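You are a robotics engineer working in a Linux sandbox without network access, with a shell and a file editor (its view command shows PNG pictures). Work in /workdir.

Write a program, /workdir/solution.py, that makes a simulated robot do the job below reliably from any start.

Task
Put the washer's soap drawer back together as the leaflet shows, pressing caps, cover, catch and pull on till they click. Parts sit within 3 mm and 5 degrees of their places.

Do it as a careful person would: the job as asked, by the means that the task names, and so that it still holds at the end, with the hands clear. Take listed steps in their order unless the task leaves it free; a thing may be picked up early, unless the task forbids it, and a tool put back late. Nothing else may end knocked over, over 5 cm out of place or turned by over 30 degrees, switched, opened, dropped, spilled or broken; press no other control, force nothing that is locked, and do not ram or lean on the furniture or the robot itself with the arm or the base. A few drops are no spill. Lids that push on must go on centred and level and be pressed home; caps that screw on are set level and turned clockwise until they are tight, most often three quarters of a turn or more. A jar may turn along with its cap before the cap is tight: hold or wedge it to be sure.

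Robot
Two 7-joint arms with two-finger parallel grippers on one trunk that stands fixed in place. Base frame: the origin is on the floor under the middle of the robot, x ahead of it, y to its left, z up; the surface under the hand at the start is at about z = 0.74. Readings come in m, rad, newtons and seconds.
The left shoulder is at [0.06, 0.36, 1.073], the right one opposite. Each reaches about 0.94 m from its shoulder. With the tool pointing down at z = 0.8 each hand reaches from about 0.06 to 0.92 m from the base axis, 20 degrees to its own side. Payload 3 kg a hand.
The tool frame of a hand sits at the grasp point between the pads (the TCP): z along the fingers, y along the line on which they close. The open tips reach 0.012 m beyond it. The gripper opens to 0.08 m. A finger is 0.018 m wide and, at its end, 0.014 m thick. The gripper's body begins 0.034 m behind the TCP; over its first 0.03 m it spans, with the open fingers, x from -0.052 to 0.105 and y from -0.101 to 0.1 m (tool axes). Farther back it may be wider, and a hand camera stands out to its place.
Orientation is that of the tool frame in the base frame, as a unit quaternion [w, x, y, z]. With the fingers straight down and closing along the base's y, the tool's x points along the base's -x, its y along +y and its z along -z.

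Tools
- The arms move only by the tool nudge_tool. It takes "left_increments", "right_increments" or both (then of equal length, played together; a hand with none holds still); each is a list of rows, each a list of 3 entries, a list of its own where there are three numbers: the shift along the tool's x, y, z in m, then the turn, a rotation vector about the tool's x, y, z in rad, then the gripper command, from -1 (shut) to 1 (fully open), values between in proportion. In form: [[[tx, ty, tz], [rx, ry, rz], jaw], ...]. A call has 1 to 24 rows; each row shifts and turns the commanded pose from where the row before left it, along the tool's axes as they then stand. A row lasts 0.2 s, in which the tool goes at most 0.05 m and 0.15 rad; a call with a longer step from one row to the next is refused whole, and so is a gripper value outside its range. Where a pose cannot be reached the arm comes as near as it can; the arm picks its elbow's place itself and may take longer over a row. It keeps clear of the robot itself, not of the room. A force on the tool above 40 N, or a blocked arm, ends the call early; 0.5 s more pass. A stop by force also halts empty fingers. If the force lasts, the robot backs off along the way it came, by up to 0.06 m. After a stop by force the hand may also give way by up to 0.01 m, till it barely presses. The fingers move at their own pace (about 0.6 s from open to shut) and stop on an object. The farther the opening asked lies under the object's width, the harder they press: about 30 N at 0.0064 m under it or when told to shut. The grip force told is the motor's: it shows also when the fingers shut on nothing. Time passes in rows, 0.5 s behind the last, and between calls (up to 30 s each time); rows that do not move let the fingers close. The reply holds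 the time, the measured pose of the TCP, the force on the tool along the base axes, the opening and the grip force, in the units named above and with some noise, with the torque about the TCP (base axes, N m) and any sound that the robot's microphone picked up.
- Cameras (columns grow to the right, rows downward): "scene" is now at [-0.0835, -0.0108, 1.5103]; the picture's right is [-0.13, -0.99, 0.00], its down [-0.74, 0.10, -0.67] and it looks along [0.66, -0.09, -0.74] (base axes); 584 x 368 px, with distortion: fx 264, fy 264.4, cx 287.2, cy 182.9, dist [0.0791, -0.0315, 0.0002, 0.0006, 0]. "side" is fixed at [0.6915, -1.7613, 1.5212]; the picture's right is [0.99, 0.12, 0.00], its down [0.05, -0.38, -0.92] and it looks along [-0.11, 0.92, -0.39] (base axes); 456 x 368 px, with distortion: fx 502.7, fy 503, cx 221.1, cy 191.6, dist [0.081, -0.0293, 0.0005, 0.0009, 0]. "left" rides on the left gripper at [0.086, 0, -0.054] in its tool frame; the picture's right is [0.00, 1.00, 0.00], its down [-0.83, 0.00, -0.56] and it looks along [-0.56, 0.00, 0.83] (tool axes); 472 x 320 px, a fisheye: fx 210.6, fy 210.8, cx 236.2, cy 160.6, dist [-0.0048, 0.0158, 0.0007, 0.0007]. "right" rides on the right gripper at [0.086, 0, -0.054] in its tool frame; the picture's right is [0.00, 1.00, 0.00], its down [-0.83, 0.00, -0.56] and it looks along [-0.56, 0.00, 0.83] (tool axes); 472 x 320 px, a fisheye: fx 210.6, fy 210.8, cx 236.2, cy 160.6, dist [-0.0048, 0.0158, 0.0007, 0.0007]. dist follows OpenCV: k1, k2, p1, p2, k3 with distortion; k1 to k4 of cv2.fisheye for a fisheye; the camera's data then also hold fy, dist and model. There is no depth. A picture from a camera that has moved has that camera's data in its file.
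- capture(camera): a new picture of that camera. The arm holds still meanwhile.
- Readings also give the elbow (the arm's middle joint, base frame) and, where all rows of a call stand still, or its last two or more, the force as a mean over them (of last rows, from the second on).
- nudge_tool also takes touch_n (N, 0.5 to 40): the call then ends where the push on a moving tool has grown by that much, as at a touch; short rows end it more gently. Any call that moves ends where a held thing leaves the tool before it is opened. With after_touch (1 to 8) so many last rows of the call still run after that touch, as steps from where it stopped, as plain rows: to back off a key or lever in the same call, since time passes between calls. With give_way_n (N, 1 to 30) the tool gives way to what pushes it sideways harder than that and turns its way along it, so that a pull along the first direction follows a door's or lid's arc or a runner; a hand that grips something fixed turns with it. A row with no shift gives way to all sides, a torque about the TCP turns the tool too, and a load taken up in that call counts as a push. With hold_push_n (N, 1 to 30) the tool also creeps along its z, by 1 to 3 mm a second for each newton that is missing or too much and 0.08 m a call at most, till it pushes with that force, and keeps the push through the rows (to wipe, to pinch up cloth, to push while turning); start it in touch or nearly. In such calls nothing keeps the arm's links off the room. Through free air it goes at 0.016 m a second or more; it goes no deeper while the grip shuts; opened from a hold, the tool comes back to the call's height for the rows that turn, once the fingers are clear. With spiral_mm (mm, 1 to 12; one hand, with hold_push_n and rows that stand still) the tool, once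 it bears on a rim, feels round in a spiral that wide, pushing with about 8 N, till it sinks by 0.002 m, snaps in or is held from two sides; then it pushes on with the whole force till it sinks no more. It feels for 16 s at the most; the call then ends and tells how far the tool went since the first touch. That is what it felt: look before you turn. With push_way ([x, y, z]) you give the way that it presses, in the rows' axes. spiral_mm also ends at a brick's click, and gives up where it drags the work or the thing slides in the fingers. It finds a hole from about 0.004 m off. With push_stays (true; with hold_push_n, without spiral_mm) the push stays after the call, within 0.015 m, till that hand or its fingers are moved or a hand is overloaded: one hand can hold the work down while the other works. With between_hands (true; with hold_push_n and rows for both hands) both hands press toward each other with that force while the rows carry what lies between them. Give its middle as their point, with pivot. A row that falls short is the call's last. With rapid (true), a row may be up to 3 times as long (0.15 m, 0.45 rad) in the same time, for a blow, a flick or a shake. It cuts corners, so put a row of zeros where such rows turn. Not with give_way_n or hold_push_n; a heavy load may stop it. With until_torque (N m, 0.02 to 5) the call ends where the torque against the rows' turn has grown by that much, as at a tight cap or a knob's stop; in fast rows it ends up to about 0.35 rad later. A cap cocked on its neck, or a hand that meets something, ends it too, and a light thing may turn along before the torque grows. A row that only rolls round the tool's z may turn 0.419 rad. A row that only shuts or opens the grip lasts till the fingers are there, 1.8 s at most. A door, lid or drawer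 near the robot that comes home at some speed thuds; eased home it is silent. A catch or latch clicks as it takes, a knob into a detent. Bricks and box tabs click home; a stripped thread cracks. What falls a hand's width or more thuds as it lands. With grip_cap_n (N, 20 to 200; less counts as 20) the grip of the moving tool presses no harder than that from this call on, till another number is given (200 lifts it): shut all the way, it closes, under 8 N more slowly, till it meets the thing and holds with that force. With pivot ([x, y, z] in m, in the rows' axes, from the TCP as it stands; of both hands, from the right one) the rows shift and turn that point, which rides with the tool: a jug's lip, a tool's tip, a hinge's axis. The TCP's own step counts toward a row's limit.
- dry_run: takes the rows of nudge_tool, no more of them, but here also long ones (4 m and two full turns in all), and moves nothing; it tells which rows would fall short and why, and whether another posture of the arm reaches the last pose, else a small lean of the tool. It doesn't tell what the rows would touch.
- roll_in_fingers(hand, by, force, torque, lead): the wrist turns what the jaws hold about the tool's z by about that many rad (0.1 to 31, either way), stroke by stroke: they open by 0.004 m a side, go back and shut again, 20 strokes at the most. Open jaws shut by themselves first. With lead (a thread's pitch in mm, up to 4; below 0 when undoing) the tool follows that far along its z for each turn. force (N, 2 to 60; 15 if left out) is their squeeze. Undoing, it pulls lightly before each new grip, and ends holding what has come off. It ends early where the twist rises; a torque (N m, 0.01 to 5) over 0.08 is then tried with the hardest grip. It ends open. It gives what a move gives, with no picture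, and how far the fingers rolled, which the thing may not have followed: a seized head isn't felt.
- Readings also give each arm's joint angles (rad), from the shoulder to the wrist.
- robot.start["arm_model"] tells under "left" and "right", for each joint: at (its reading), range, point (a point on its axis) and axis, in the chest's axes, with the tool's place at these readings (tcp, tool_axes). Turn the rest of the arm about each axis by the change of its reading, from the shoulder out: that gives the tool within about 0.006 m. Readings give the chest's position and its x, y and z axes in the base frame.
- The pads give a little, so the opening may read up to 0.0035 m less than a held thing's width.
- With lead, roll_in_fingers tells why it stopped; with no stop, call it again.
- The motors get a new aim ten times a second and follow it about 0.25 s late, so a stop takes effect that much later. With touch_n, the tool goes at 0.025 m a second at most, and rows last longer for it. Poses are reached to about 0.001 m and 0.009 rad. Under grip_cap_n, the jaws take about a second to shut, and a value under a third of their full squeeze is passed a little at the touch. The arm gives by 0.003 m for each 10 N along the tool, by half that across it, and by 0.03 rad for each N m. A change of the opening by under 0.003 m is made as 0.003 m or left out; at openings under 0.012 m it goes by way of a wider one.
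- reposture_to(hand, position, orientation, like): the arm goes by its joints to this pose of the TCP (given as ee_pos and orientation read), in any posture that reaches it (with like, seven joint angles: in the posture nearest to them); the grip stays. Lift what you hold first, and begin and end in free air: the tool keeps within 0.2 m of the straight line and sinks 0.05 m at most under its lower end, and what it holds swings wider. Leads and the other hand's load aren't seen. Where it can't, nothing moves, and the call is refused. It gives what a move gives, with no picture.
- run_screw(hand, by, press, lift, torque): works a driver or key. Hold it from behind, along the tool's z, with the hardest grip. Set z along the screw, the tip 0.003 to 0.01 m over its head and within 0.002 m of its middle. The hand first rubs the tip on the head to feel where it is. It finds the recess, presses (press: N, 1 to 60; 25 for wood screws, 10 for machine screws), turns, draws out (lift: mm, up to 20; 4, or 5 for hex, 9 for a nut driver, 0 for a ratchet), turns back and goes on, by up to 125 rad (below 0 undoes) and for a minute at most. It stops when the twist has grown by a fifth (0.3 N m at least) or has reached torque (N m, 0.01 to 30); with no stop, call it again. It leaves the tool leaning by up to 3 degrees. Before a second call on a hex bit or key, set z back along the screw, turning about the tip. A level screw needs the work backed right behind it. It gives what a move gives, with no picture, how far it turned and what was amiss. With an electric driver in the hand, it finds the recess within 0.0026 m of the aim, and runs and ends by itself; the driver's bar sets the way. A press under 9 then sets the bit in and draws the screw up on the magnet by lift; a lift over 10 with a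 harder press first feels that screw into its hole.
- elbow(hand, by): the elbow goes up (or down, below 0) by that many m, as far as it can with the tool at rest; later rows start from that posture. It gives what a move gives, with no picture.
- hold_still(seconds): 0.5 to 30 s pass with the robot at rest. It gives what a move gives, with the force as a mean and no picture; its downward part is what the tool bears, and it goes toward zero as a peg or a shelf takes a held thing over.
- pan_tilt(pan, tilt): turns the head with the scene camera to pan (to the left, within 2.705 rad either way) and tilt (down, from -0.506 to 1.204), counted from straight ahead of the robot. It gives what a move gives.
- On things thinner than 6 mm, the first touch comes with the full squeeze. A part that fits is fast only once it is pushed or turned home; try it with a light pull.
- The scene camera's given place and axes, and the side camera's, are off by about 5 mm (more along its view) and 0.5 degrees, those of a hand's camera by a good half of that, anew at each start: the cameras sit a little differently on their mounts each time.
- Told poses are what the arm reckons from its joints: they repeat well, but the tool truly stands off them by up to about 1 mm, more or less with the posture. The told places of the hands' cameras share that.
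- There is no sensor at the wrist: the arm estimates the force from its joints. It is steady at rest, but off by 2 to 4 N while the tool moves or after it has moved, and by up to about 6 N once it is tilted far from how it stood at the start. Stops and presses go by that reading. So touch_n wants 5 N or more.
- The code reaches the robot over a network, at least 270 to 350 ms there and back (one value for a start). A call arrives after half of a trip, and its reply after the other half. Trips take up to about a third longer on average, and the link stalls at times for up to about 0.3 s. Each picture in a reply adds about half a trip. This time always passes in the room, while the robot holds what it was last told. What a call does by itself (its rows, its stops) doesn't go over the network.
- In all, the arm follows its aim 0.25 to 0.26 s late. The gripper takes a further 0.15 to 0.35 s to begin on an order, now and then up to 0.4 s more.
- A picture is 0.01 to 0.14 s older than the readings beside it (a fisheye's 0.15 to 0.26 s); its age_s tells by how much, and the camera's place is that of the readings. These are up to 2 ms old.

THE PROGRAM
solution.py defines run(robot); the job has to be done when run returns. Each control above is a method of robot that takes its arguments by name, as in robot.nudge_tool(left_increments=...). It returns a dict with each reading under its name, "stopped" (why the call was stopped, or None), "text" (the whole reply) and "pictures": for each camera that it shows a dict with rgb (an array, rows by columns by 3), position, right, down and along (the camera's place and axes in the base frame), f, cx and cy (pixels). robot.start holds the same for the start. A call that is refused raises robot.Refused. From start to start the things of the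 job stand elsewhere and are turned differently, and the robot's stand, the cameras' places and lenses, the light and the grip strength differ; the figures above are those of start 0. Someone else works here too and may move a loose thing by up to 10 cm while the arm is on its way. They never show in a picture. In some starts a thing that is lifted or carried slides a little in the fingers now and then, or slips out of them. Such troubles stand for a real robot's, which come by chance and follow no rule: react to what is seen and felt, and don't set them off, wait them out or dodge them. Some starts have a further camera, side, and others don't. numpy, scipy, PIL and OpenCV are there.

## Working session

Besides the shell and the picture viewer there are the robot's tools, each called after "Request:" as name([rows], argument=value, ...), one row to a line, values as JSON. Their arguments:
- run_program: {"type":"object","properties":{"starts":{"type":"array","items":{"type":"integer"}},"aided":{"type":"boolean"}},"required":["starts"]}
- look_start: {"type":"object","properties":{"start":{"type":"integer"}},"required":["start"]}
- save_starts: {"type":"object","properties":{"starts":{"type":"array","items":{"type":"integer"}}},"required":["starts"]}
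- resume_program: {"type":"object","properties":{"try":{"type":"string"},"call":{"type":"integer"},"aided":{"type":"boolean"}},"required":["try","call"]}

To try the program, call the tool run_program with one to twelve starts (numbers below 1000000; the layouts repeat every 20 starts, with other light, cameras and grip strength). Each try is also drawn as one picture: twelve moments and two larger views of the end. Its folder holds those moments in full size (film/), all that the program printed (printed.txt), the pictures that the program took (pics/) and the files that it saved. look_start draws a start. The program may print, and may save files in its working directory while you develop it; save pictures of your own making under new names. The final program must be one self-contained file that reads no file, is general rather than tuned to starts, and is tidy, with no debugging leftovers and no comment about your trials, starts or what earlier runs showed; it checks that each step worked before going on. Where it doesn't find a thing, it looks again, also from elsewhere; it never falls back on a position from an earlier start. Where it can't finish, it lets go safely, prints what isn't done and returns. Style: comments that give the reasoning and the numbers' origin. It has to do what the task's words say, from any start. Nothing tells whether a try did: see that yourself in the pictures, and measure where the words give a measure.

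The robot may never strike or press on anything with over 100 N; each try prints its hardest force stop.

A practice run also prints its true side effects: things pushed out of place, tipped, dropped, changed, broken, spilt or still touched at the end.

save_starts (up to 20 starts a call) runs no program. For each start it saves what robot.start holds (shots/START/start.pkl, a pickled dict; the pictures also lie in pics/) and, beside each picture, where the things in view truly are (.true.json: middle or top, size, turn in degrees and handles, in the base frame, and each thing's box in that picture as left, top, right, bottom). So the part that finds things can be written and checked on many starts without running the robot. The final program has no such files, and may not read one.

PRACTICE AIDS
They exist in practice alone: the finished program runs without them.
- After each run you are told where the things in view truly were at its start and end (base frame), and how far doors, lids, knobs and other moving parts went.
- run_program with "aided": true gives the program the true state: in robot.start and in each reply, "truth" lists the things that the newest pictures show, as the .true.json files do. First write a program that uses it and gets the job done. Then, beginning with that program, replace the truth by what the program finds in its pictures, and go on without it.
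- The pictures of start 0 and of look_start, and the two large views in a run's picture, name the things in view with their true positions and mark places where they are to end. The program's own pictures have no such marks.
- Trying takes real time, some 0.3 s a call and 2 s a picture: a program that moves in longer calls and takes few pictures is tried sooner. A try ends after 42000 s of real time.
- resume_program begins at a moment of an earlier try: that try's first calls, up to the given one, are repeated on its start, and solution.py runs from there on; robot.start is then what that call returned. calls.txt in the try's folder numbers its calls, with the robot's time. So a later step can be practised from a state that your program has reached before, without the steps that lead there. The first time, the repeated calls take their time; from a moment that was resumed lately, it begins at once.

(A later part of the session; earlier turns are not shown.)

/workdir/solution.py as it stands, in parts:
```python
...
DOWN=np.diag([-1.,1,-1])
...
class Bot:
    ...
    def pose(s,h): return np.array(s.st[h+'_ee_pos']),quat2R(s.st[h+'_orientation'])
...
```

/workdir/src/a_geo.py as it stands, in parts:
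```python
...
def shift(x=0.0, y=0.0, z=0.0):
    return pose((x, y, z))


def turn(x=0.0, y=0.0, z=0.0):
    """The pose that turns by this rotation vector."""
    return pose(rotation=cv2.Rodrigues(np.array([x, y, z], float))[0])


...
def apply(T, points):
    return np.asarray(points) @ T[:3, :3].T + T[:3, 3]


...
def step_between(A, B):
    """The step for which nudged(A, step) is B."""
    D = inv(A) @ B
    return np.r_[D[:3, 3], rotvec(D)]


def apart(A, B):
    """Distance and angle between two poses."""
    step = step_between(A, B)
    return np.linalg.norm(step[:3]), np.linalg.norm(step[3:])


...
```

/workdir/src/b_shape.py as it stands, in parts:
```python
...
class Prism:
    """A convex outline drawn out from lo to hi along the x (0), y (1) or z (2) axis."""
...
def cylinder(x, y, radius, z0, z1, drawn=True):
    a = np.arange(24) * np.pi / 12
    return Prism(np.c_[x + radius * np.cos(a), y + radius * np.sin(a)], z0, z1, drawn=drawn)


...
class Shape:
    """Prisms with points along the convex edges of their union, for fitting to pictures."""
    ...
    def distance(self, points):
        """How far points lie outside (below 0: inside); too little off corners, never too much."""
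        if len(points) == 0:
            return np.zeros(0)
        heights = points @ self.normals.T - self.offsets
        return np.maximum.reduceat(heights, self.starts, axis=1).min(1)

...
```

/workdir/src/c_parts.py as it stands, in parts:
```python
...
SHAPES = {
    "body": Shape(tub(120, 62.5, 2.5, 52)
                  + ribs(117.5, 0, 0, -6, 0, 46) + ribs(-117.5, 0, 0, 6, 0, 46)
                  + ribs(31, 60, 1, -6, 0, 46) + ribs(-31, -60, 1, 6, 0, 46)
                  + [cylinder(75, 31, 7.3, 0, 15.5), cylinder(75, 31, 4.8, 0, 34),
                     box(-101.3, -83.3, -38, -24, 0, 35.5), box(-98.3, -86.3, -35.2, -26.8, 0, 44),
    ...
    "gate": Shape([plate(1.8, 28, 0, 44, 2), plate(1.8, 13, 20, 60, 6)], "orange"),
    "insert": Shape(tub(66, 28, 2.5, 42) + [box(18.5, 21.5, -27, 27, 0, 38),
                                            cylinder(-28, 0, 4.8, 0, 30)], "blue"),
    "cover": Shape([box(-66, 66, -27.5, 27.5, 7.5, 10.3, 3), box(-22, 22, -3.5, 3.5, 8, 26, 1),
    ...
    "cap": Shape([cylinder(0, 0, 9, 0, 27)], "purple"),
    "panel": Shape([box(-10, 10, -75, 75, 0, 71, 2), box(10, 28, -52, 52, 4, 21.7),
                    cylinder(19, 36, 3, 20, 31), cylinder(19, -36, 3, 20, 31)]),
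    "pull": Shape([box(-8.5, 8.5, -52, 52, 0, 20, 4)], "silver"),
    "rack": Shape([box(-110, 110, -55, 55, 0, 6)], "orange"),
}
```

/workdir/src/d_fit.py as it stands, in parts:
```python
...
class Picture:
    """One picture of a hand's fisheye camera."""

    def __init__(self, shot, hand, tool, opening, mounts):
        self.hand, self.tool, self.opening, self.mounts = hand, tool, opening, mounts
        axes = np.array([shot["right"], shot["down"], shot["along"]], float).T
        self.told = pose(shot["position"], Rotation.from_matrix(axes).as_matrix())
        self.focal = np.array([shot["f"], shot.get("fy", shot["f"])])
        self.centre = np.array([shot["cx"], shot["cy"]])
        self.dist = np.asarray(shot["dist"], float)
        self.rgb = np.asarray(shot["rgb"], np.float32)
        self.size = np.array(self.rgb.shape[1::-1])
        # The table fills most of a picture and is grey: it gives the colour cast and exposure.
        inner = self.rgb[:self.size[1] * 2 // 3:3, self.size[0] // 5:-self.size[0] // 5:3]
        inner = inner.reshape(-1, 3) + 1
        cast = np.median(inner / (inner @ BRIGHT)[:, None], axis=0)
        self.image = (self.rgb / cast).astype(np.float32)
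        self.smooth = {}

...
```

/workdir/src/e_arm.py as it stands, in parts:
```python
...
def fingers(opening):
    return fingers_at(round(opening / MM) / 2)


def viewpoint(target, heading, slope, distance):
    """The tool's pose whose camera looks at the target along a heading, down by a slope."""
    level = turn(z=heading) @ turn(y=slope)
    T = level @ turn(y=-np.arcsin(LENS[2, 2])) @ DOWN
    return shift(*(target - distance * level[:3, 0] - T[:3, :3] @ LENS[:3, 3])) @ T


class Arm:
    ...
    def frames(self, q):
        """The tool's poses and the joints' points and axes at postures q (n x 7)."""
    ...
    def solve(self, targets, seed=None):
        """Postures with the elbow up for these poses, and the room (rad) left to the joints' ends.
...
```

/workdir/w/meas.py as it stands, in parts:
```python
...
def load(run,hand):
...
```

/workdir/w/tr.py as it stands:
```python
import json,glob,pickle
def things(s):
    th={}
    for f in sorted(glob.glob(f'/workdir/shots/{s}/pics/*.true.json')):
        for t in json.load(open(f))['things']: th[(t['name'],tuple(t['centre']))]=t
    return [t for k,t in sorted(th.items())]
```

```bash
cd /workdir; python3 - <<'E'
exec(open('w/tr.py').read())
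import json,glob
names={}
for s in range(20):
    for t in things(s):
        if t['name'] not in ('purple siphon cap',): names.setdefault(t['name'],[]).append((s,t['centre'],t['size'],t['yaw'],t['tilt']))
for n,v in names.items():
    print(n,len(v))
for v in names.get('leaflet',[]): print(v)
for v in names['long grey divider']: print(v)
f=glob.glob('shots/0/pics/*.true.json')[0]
d=json.load(open(f)); print({k:v for k,v in d.items() if k!='things'})
print(open(glob.glob('shots/0/pics/*left.json')[0]).read())
E
```

```text
light blue softener cover 20
light blue softener insert 20
long grey divider 20
orange liquid gate 20
red release catch 20
short green divider 20
silver drawer pull 20
white dispenser body 20
white front panel 20
wooden drying rack 19
leaflet 4
(7, [0.94, -0.04, 0.873], [0.42, 0.193, 0.265], -96.0, 0)
(14, [0.912, -0.045, 0.873], [0.42, 0.193, 0.265], -81.0, 0)
(15, [0.984, -0.076, 0.873], [0.42, 0.193, 0.265], -92.0, 0)
(19, [0.948, -0.031, 0.873], [0.42, 0.193, 0.265], -97.0, 0)
(0, [0.697, 0.268, 0.767], [0.232, 0.015, 0.046], -153.0, 3)
(1, [0.776, 0.401, 0.763], [0.232, 0.015, 0.046], 108.0, 0)
(2, [0.476, 0.298, 0.763], [0.232, 0.015, 0.046], 105.0, 0)
(3, [0.576, 0.4, 0.763], [0.232, 0.015, 0.046], -60.0, 0)
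(4, [0.68, 0.152, 0.763], [0.232, 0.015, 0.046], -5.0, 0)
(5, [0.784, 0.31, 0.763], [0.232, 0.015, 0.046], -93.0, 0)
(6, [0.542, 0.394, 0.763], [0.232, 0.015, 0.046], 83.0, 0)
(7, [0.425, 0.167, 0.763], [0.232, 0.015, 0.046], -111.0, 0)
(8, [0.762, 0.231, 0.763], [0.232, 0.015, 0.046], 98.0, 0)
(9, [0.888, 0.142, 0.769], [0.232, 0.015, 0.046], -97.0, 0)
(10, [0.753, 0.421, 0.768], [0.232, 0.015, 0.046], -141.0, 3)
(11, [0.777, 0.266, 0.763], [0.232, 0.015, 0.046], 58.0, 0)
(12, [0.741, -0.071, 0.763], [0.232, 0.015, 0.046], 86.0, 0)
(13, [0.714, 0.292, 0.769], [0.232, 0.015, 0.046], -93.0, 0)
(14, [0.669, 0.38, 0.769], [0.232, 0.015, 0.046], 89.0, 0)
(15, [0.77, 0.263, 0.767], [0.232, 0.015, 0.046], 180.0, 2)
(16, [0.757, 0.127, 0.769], [0.232, 0.015, 0.046], -121.0, 0)
(17, [0.538, 0.457, 0.763], [0.232, 0.015, 0.046], 93.0, 0)
(18, [0.76, 0.272, 0.769], [0.232, 0.015, 0.046], -100.0, 0)
(19, [0.723, 0.469, 0.763], [0.232, 0.015, 0.046], -39.0, 0)
{'time_s': 0.0}
{"position": [0.3209, 0.0564, 1.1054], "right": [-0.0025, 1.0, -0.0001], "down": [0.8263, 0.0021, 0.5633], "along": [0.5633, 0.0014, -0.8263], "f": 210.6, "cx": 236.2, "cy": 160.6, "fy": 210.8, "dist": [-0.0048, 0.0158, 0.0007, 0.0007], "model": "fisheye", "age_s": 0.214}
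```

View /workdir/w/scenes0.png

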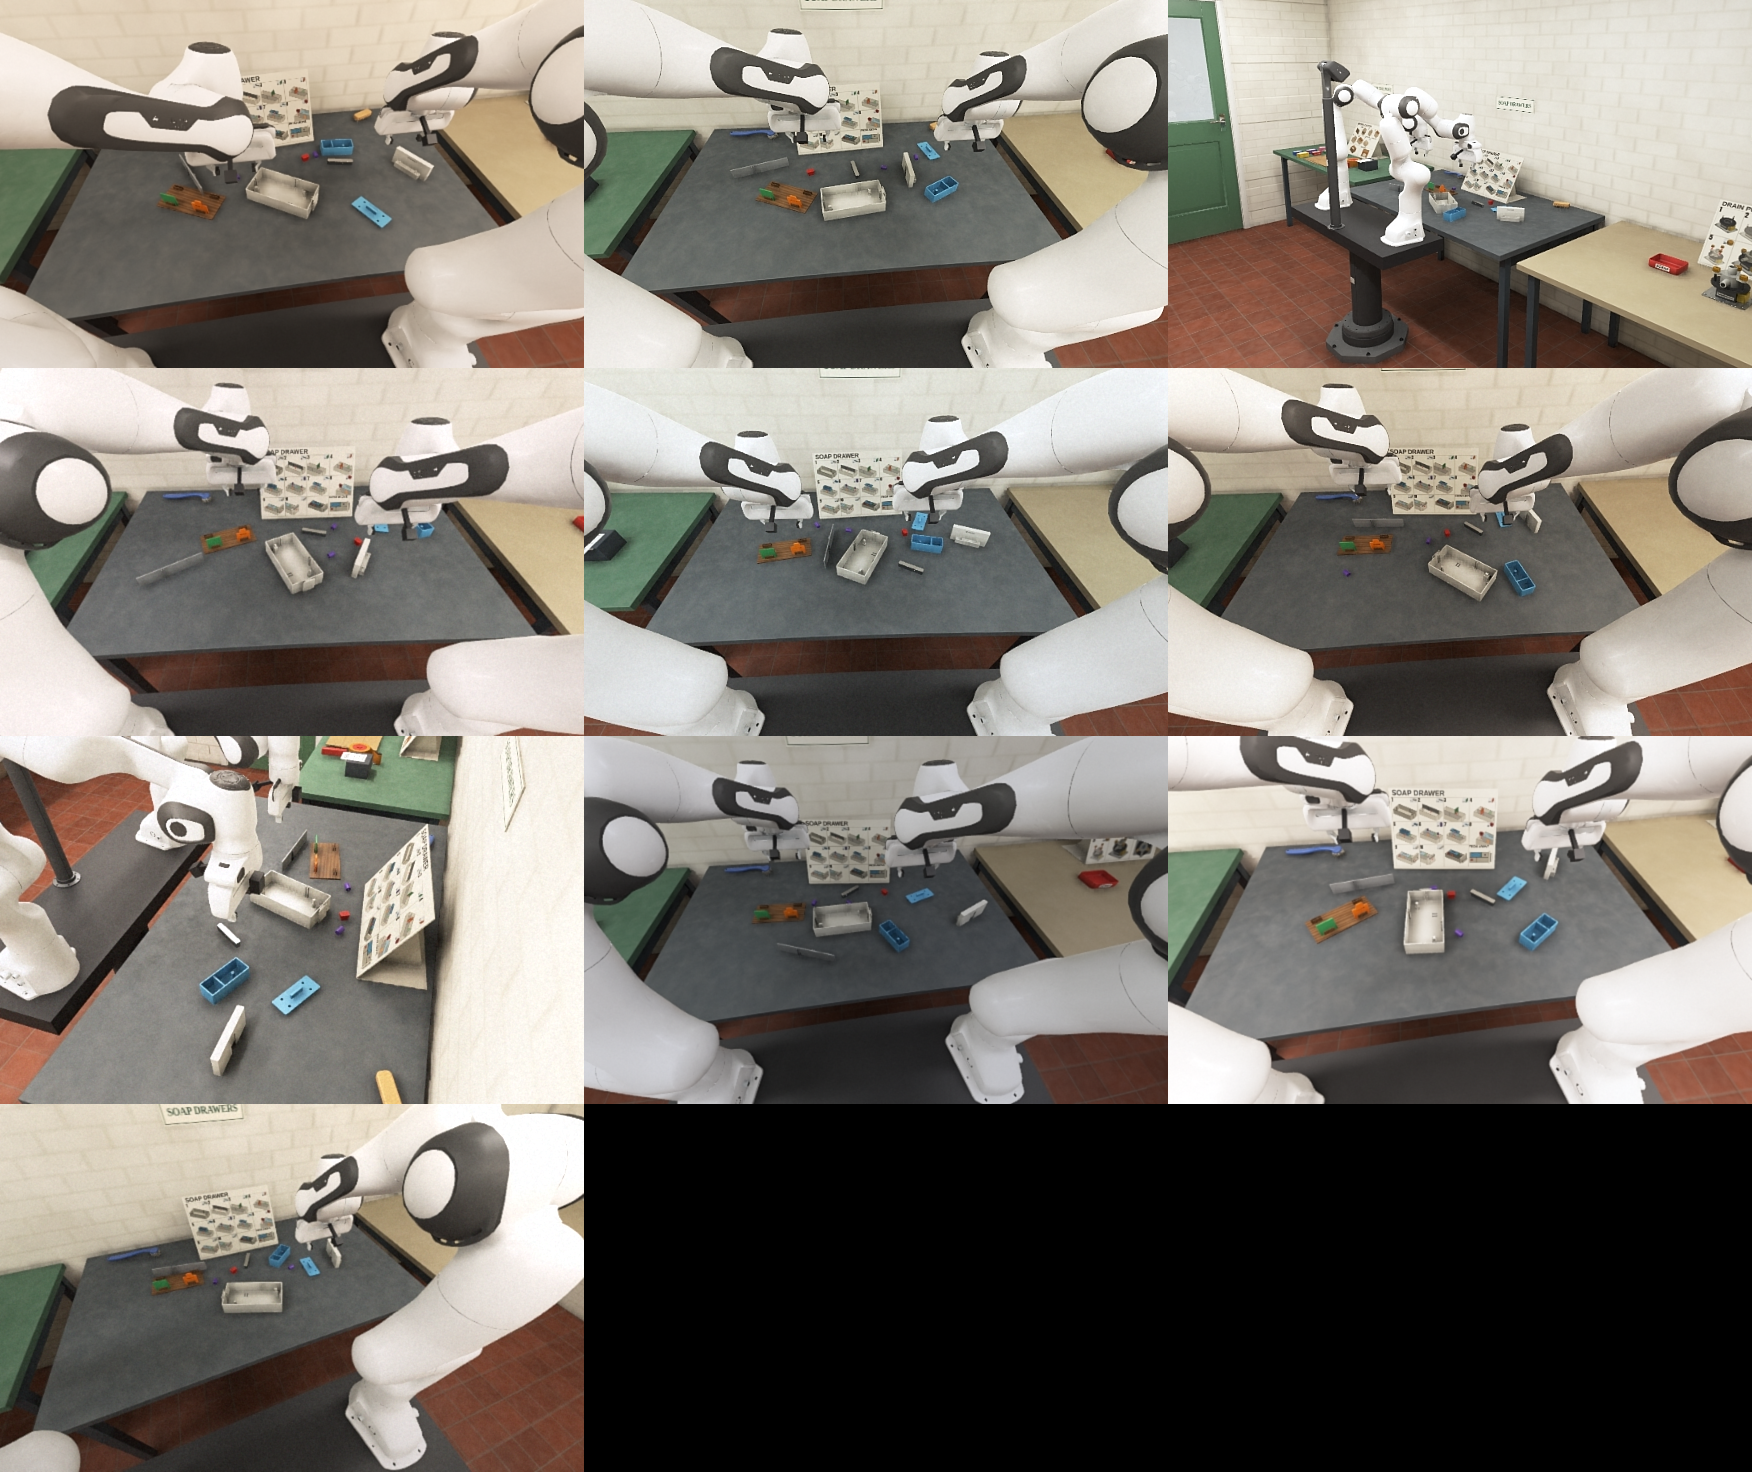

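```bash
cd /workdir; python3 - <<'E'
s=open('src/c_parts.py').read()
s=s.replace('''    "rack": Shape([box(-110, 110, -55, 55, 0, 6)], "orange"),
''','''    "rack": Shape([box(-110, 110, -55, 55, 0, 6)], "orange"),
    "leaflet": Shape([Prism([(-96, 0), (39, 265), (42, 265), (96, 0)], -210, 210, 0)], mesh=10 * MM),
''')
s=s.replace("box(18.5, 21.5, -27, 27, 0, 38)","box(18.5, 21.7, -27, 27, 0, 37)").replace("cylinder(-28, 0, 4.8, 0, 30)","cylinder(-28.1, 0, 4.9, 0, 30)")
s=s.replace("cylinder(19, 36, 3, 20, 31), cylinder(19, -36, 3, 20, 31)","cylinder(19.3, 35, 2.8, 20, 31.5), cylinder(19.3, -35, 2.8, 20, 31.5)").replace("box(10, 28, -52, 52, 4, 21.7)","box(10, 27.7, -51.7, 51.7, 1, 21.7)")
s+='''

def kind(name):
    """The two caps are called cap1 and cap2."""
    return name.rstrip("12")


def shape_of(name):
    return SHAPES[kind(name)]
'''
open('src/c_parts.py','w').write(s)
E
cat > src/f_move.py <<'E'


# ----------------------------------------------------------------------------
# Moving the hands through what is known of the room.
# ----------------------------------------------------------------------------

ROW = 0.2                   # seconds
FAR = 30 * MM               # more room than this is not told apart
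EASE = 0.06                 # rad that a planned posture keeps from the joints' ends


class Trouble(Exception):
    """Something did not go as planned: look again and start the step anew."""


def other(hand):
    return HANDS[hand == "left"]


def raised(T, by):
    return shift(z=by) @ T


def between(A, B, share):
    step = step_between(A, B) * share
    return A @ shift(*step[:3]) @ turn(*step[3:])


class Hands:
    """Both arms, what they hold, and the things that they have to keep clear of."""

    def __init__(self, robot):
        self.robot, self.state = robot, robot.start
        chest = pose(self.state["chest position"], np.array(self.state["chest axes"]).T)
        self.arms = {hand: Arm(self.state["arm_model"][hand], chest) for hand in HANDS}
        self.asked = dict.fromkeys(HANDS, WIDEST)
        self.held = dict.fromkeys(HANDS)                # (name, the tool's pose in the part's frame)
        self.things = {}                                # poses of what stands in the room
        self.table = 0.74
        self.mounts = {hand: np.eye(4) for hand in HANDS}

    def tool(self, hand):
        w, *xyz = self.state[hand + "_orientation"]
        return pose(self.state[hand + "_ee_pos"], Rotation.from_quat([*xyz, w]).as_matrix())

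    def joints(self, hand):
        return np.array(self.state[hand + "_joint angles"])

    def opening(self, hand):
        return self.state[hand + "_opening"]

    def force(self, hand):
        return np.array(self.state[hand + "_ft_force"])

    def picture(self, hand):
        shot = self.robot.capture(camera=hand)["pictures"][hand]
        return Picture(shot, hand, self.opening(hand), self.mounts)

    def home(self, hand):
        """High up beside the arm's own shoulder, out of the other arm's way."""
        return shift(0.45, 1.4 * self.arms[hand].shoulder[1], self.table + 0.28) @ DOWN

    # -- room ----------------------------------------------------------------

    def solids(self, T, opening, held=None):
        """The shapes and poses of a hand at T with what it holds."""
        load = [(shape_of(held[0]), T @ inv(held[1]))] if held else []
        return [(PALM, T), (fingers(opening), T)] + load

    def room(self, solids, but=(), things=None):
        """The least gap between these solids and the things on the table."""
        things = self.things if things is None else things
        return min([FAR] + [gap(shape, T, shape_of(name), B, FAR) for shape, T in solids
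                            for name, B in things.items() if name not in but])

    def height(self, solids):
        return min(apply(T, shape.corners)[:, 2].min() for shape, T in solids) - self.table

    def link_room(self, hand, q):
        """The least gap between the arm's links and the table or the leaflet."""
        balls = self.arms[hand].balls(q).reshape(-1, 3)
        gaps = [balls[:, 2].min() - self.table]
        if "leaflet" in self.things:
            gaps.append(SHAPES["leaflet"].distance(apply(inv(self.things["leaflet"]), balls)).min())
        return min(gaps) - LINK

    def stance(self, hand):
        return self.joints(hand), self.solids(self.tool(hand), self.opening(hand), self.held[hand])

    def arm_room(self, hand, stance, others):
        """The least gap between the two arms, each given as (posture, solids)."""
        balls = [self.arms[h].balls(q)[0] for h, (q, _) in ((hand, stance), (other(hand), others))]
        gaps = [np.linalg.norm(balls[0][:, None] - balls[1], axis=2).min() - 2 * LINK]
        for solids, middles in ((stance[1], balls[1]), (others[1], balls[0])):
            gaps += [shape.distance(apply(inv(T), middles)).min() - LINK for shape, T in solids]
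        return min(gaps + [gap(a, A, b, B, FAR) for a, A in stance[1] for b, B in others[1]])

    # -- moves ---------------------------------------------------------------

    def play(self, hand, steps, **guard):
        """Sends steps as rows; True if the robot stopped before their end."""
        jaw = float(np.clip(2 * self.asked[hand] / WIDEST - 1, -1, 1))
        rows = [[[float(v) for v in step[:3]], [float(v) for v in step[3:]], jaw] for step in steps]
        for first in range(0, len(rows), 24):
            self.state = self.robot.nudge_tool(**{hand + "_increments": rows[first:first + 24]}, **guard)
            if self.state["stopped"]:
                return True
        return False

    def steps(self, poses, speed):
        """Even steps through the poses; the turn's pace goes with the speed (m/s)."""
        spin = min(0.14, 5 * speed * ROW)
        spans = [apart(A, B) for A, B in zip(poses, poses[1:])]
        marks = np.cumsum([0] + [max(far / (speed * ROW), angle / spin, 1e-6) for far, angle in spans])
        at = np.interp(np.linspace(0, marks[-1], int(marks[-1]) + 2), marks, np.arange(len(poses)))
        legs = np.minimum(at.astype(int), len(poses) - 2)
        path = [between(poses[leg], poses[leg + 1], a - leg) for leg, a in zip(legs, at)]
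        return [step_between(A, B) for A, B in zip(path, path[1:])]

    def line(self, hand, goal, speed=0.06, **guard):
        return self.play(hand, self.steps([self.tool(hand), goal], speed), **guard)

    def settle(self, hand, goal, within=0.4 * MM):
        """Takes out what the arm is short of a pose in free air."""
        for _ in range(3):
            far, angle = apart(self.tool(hand), goal)
            if far < within and angle < 8 * within:
                return
            if self.line(hand, goal):
                raise Trouble("the hand met something")
        if apart(self.tool(hand), goal)[0] > within + 3 * MM:
            raise Trouble("the hand fell short of its goal")

    def jaws(self, hand, opening):
        self.asked[hand] = opening
        self.play(hand, [np.zeros(6)])

    def ways(self, hand, goal):
        """Paths to a pose as (postures, poses), the plainest first.

        Between its ends a path follows even turns of the joints, which keeps them in range.
        """
        arm, start, held = self.arms[hand], self.tool(hand), self.held[hand]
        lows = [self.height(self.solids(T, WIDEST, held)) for T in (start, goal)]
        for level, by_home in ((0, False), (0.09, False), (0.16, False), (0.09, True), (0.16, True)):
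            up, down = (np.linspace(0, max(0, level - low), 2 + int(max(0, level - low) / 0.015)) for low in lows)
            up, down = [raised(start, z) for z in up], [raised(goal, z) for z in down[::-1]]
            q_up, _ = arm.solve(up, self.joints(hand))
            q_end, _ = arm.solve(goal)
            q_down, room = arm.solve(down, q_end[0])
            if room.min() < 0:
                continue
            stops = [q_up[-1], *(arm.solve(self.home(hand))[0] if by_home else []), q_down[0]]
            q = np.vstack([np.linspace(a, b, 3 + int(np.abs(b - a).max() / 0.05))[1:]
                           for a, b in zip(stops, stops[1:])])
            yield np.vstack([q_up, q, q_down]), up + list(arm.frames(q)[0]) + down

    def clear_way(self, hand, goal, others):
        """The first path that keeps 15 mm from everything, or as much as its ends do."""
        def gaps(q, T):
            solids = self.solids(T, self.opening(hand), self.held[hand])
            return (min(self.room(solids), self.height(solids), self.link_room(hand, q)),
                    self.arm_room(hand, (q, solids), others))

        for postures, poses in self.ways(hand, goal):
            need = np.minimum(np.minimum(gaps(postures[0], poses[0]), gaps(postures[-1], goal)) - 1 * MM,
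                              (15 * MM, 25 * MM))
            if need[1] > -5 * MM and all(np.all(gaps(q, T) >= need) for q, T in zip(postures, poses)):
                return poses
        return None

    def travel(self, hand, goal, within=2 * MM):
        """Goes to a pose through free air; the other hand makes way if it has to."""
        poses = self.clear_way(hand, goal, self.stance(other(hand)))
        if poses is None and apart(self.tool(other(hand)), self.home(other(hand)))[0] > 0.02:
            self.follow(other(hand), self.clear_way(other(hand), self.home(other(hand)), self.stance(hand)))
            poses = self.clear_way(hand, goal, self.stance(other(hand)))
        self.follow(hand, poses)
        self.settle(hand, goal, within)

    def follow(self, hand, poses):
        if poses is None:
            raise Trouble("no clear way")
        if self.play(hand, self.steps(poses, 0.15 if self.held[hand] else 0.2)):
            raise Trouble("stopped on the way")
E
python3 - <<'E'
s=open('/workdir/src/d_fit.py').read()
s=s.replace("def __init__(self, shot, hand, tool, opening, mounts):","def __init__(self, shot, hand, opening, mounts):").replace("self.hand, self.tool, self.opening, self.mounts = hand, tool, opening, mounts","self.hand, self.opening, self.mounts = hand, opening, mounts")
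s=s.replace("        self.focal =","        self.tool = self.told @ inv(LENS)\n        self.focal =")
open('/workdir/src/d_fit.py','w').write(s)
E
sed -i 's/Picture(r\[.pictures.\]\[hand\],hand,None,0.08,mounts)/Picture(r["pictures"][hand],hand,0.08,mounts)/' w/meas.py
cat > w/build.py <<'E'
"""python3 w/build.py [dev files...]: joins src into solution.py, with dev files appended"""
import glob,sys
s=''.join(open(f).read() for f in sorted(glob.glob('/workdir/src/[a-z]_*.py')))
for f in sys.argv[1:]: s+='\n\n'+open(f'/workdir/w/{f}.py').read()
compile(s,'solution.py','exec'); open('/workdir/solution.py','w').write(s); print(len(s.splitlines()),'lines')
E
cat > w/dlog.py <<'E'
import pickle, time, traceback
np.set_printoptions(precision=2,suppress=True,linewidth=200)
S6=np.array([1e3,1e3,1e3,57.3,57.3,57.3])
NAMES={'white dispenser body':'body','long grey divider':'divider','short green divider':'green','orange liquid gate':'gate','light blue softener insert':'insert','white front panel':'panel','purple siphon cap':'cap','light blue softener cover':'cover','red release catch':'catch','silver drawer pull':'pull','wooden drying rack':'rack','leaflet':'leaflet'}
def true_pose(t):
    n=NAMES[t['name']]; R=turn(z=t['yaw']*DEG)
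    if n=='cap' and t['tilt']>45: R=R@turn(y=-np.pi/2)
    return shift(*t['centre'])@R@shift(*-SHAPES[n].middle)
class Spy:
    """passes calls on and logs them"""
    def __init__(s,r): s.r=r; s.start=r.start; s.Refused=r.Refused; s.log=[]; s.n=0; s.tag=''; s.truth=list(r.start.get('truth',[])); s.last=r.start
    def __getattr__(s,name):
        f=getattr(s.r,name)
        def call(**kw):
            out=f(**kw); s.n+=1
            e={'n':s.n,'call':name,'kw':kw,'tag':s.tag,'out':out}
            if name=='capture':
                e['opening']=s.last.get(kw['camera']+'_opening'); s.truth=out.get('truth',[])
            elif 'time' in out and 'left_opening' in out: s.last=out
            s.log.append(e)
            if name!='capture':
                extra=[l for l in out['text'].split('\n') if l and not l.startswith(('time','left_','right_','chest','head pan'))]
                if extra and (out['stopped'] or any(w in ' '.join(extra) for w in('sound','click','thud','short','heard'))): print(f'  [{s.n}]',' | '.join(extra)[:400])
            return out
        return call
    def save(s): pickle.dump({'start':s.start,'log':s.log},open('log.pkl','wb'))
E
cat > w/x_survey.py <<'E'
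def run(robot):
    spy=Spy(robot); h=Hands(spy)
    try:
        truth={}
        def pic(hand,tag):
            spy.tag=tag; h.picture(hand)
            for t in spy.truth:
                if t['name'] in NAMES: truth[NAMES[t['name']]]=true_pose(t)
            q,room=h.arms[hand].solve(h.tool(hand)); print(tag,hand,h.joints(hand),(h.joints(hand)-q[0]),round(time.time()-t0))
        t0=time.time()
        for hand,spots in (('left',((0.42,0.42),(0.65,0.42),(0.65,0.13),(0.42,0.13))),('right',((0.42,-0.5),(0.65,-0.5),(0.65,-0.18),(0.42,-0.18)))):
            for x,y in spots:
                h.travel(hand,viewpoint(np.array([x,y,h.table+0.3]),0,65*DEG,0),within=5*MM); pic(hand,'survey')
            h.things={k:v for k,v in truth.items()}
            B=truth['body']; c=B[:3,3]+[0,0,0.03]
            out=c-h.arms[hand].shoulder; az=np.arctan2(out[1],out[0])
            for a,sl in ((-80,65),(0,80),(80,65)):
                T=viewpoint(c,az+a*DEG,sl*DEG,0.24)
                if h.arms[hand].solve(T)[1][0]>EASE:
                    h.travel(hand,T,within=5*MM); pic(hand,'cal')
            h.travel(hand,h.home(hand),within=10*MM)
    except Exception: traceback.print_exc(); print(traceback.format_exc())
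    spy.save()
E
python3 w/build.py dlog x_survey
```

```text
756 lines
```

Request:
run_program(starts=[0], aided=true)

```text
start 0: the program ran to its end; ended at 60 s after 30 calls; force stops 0; side effects: none; picture: runs/008_start0/film.png
truly, at the start (base frame, m): white dispenser body middle [0.556, -0.08, 0.766], turned -121.0 degrees; long grey divider middle [0.697, 0.268, 0.767], turned -153.0 degrees; short green divider middle [0.572, 0.328, 0.772], turned -25.0 degrees; orange liquid gate middle [0.522, 0.218, 0.776], turned -25.0 degrees; light blue softener insert middle [0.785, -0.341, 0.761], turned 85.0 degrees; white front panel middle [0.624, -0.593, 0.775], turned 121.0 degrees; purple siphon cap middle [0.763, -0.245, 0.749], turned 9.0 degrees; purple siphon cap middle [0.677, 0.095, 0.749], turned -158.0 degrees; light blue softener cover middle [0.441, -0.376, 0.753], turned 33.0 degrees; red release catch middle [0.746, -0.196, 0.751], turned -72.0 degrees; silver drawer pull middle [0.703, -0.335, 0.75], turned 169.0 degrees; wooden drying rack middle [0.579, 0.258, 0.751], turned -115.0 degrees
truly, at the end (base frame, m): white dispenser body middle [0.556, -0.08, 0.766], turned -121.0 degrees; long grey divider middle [0.697, 0.268, 0.767], turned -153.0 degrees; short green divider middle [0.572, 0.328, 0.772], turned -25.0 degrees; orange liquid gate middle [0.522, 0.218, 0.776], turned -25.0 degrees; light blue softener insert middle [0.785, -0.341, 0.761], turned 85.0 degrees; white front panel middle [0.624, -0.593, 0.775], turned 121.0 degrees; purple siphon cap middle [0.763, -0.245, 0.749], turned 9.0 degrees; purple siphon cap middle [0.677, 0.095, 0.749], turned -158.0 degrees; light blue softener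 cover middle [0.441, -0.376, 0.753], turned 33.0 degrees; red release catch middle [0.746, -0.196, 0.751], turned -72.0 degrees; silver drawer pull middle [0.703, -0.335, 0.75], turned 169.0 degrees; wooden drying rack middle [0.579, 0.258, 0.751], turned -115.0 degrees
survey left [ 0.21 -0.11 -0.35  2.43 -0.06  0.97 -0.09] [ 0.35 -0.   -0.35 -0.   -0.04  0.    0.03] 3
survey left [ 0.17  0.58 -0.33  1.5   0.16  1.25 -0.18] [ 0.26  0.02 -0.33 -0.    0.18  0.01 -0.1 ] 6
survey left [ 0.45  0.7  -0.18  1.28  0.17  1.33  0.24] [ 0.13  0.01 -0.18 -0.    0.12  0.01 -0.06] 9
survey left [ 0.6   0.04 -0.13  2.26  0.1   0.98  0.41] [ 0.13  0.   -0.14  0.    0.01 -0.   -0.01] 11
cal left [ 0.66  0.52  0.07  1.74 -0.25  0.93 -1.25] [-0.06  0.    0.07 -0.   -0.04  0.01  0.03] 15
cal left [ 0.76  0.86 -0.08  1.1   0.06  1.6  -0.02] [ 0.05  0.   -0.08 -0.    0.05  0.   -0.03] 17
cal left [ 0.96  0.54 -0.28  1.73  0.37  0.96  1.18] [ 0.24  0.02 -0.28 -0.01  0.17  0.03 -0.1 ] 20
survey right [-0.24 -0.05 -0.05  2.38 -0.06  0.97 -0.26] [ 0.05  0.   -0.05 -0.   -0.   -0.    0.  ] 25
survey right [-0.19  0.6  -0.02  1.43 -0.02  1.28 -0.19] [ 0.01  0.   -0.02 -0.    0.01  0.   -0.01] 27
survey right [ 0.18  0.62  0.1   1.39 -0.02  1.28  0.27] [-0.08  0.    0.1   0.   -0.06 -0.    0.03] 30
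survey right [ 0.21 -0.01  0.17  2.33  0.07  0.98  0.32] [-0.17  0.    0.17 -0.    0.   -0.   -0.  ] 33
cal right [0.34 0.28 0.19 2.12 0.17 0.78 1.29] [-0.19  0.    0.19  0.   -0.07 -0.01  0.05] 36
cal right [ 0.26  0.56  0.3   1.65 -0.15  1.39  0.09] [-0.25  0.02  0.3  -0.   -0.15  0.01  0.1 ] 39
cal right [ 0.06  0.31  0.47  2.1  -0.41  0.83 -1.12] [-0.45  0.03  0.47 -0.01 -0.19  0.04  0.12] 42
```

```bash
cd /workdir; python3 - <<'E'
s=open('w/dlog.py').read()
s=s.replace("class Spy:","""_out=open('out.txt','w')
def say(*a): print(*a,file=_out,flush=True)
class Spy:""").replace("print(f'  [{s.n}]'","say(f'  [{s.n}]'")
open('w/dlog.py','w').write(s)
s=open('w/x_survey.py').read()
s=s.replace("; print(tag,","; say(tag,").replace("traceback.print_exc(); ","")
open('w/x_survey.py','w').write(s)
E
python3 w/build.py dlog x_survey
```

```text
758 lines
```

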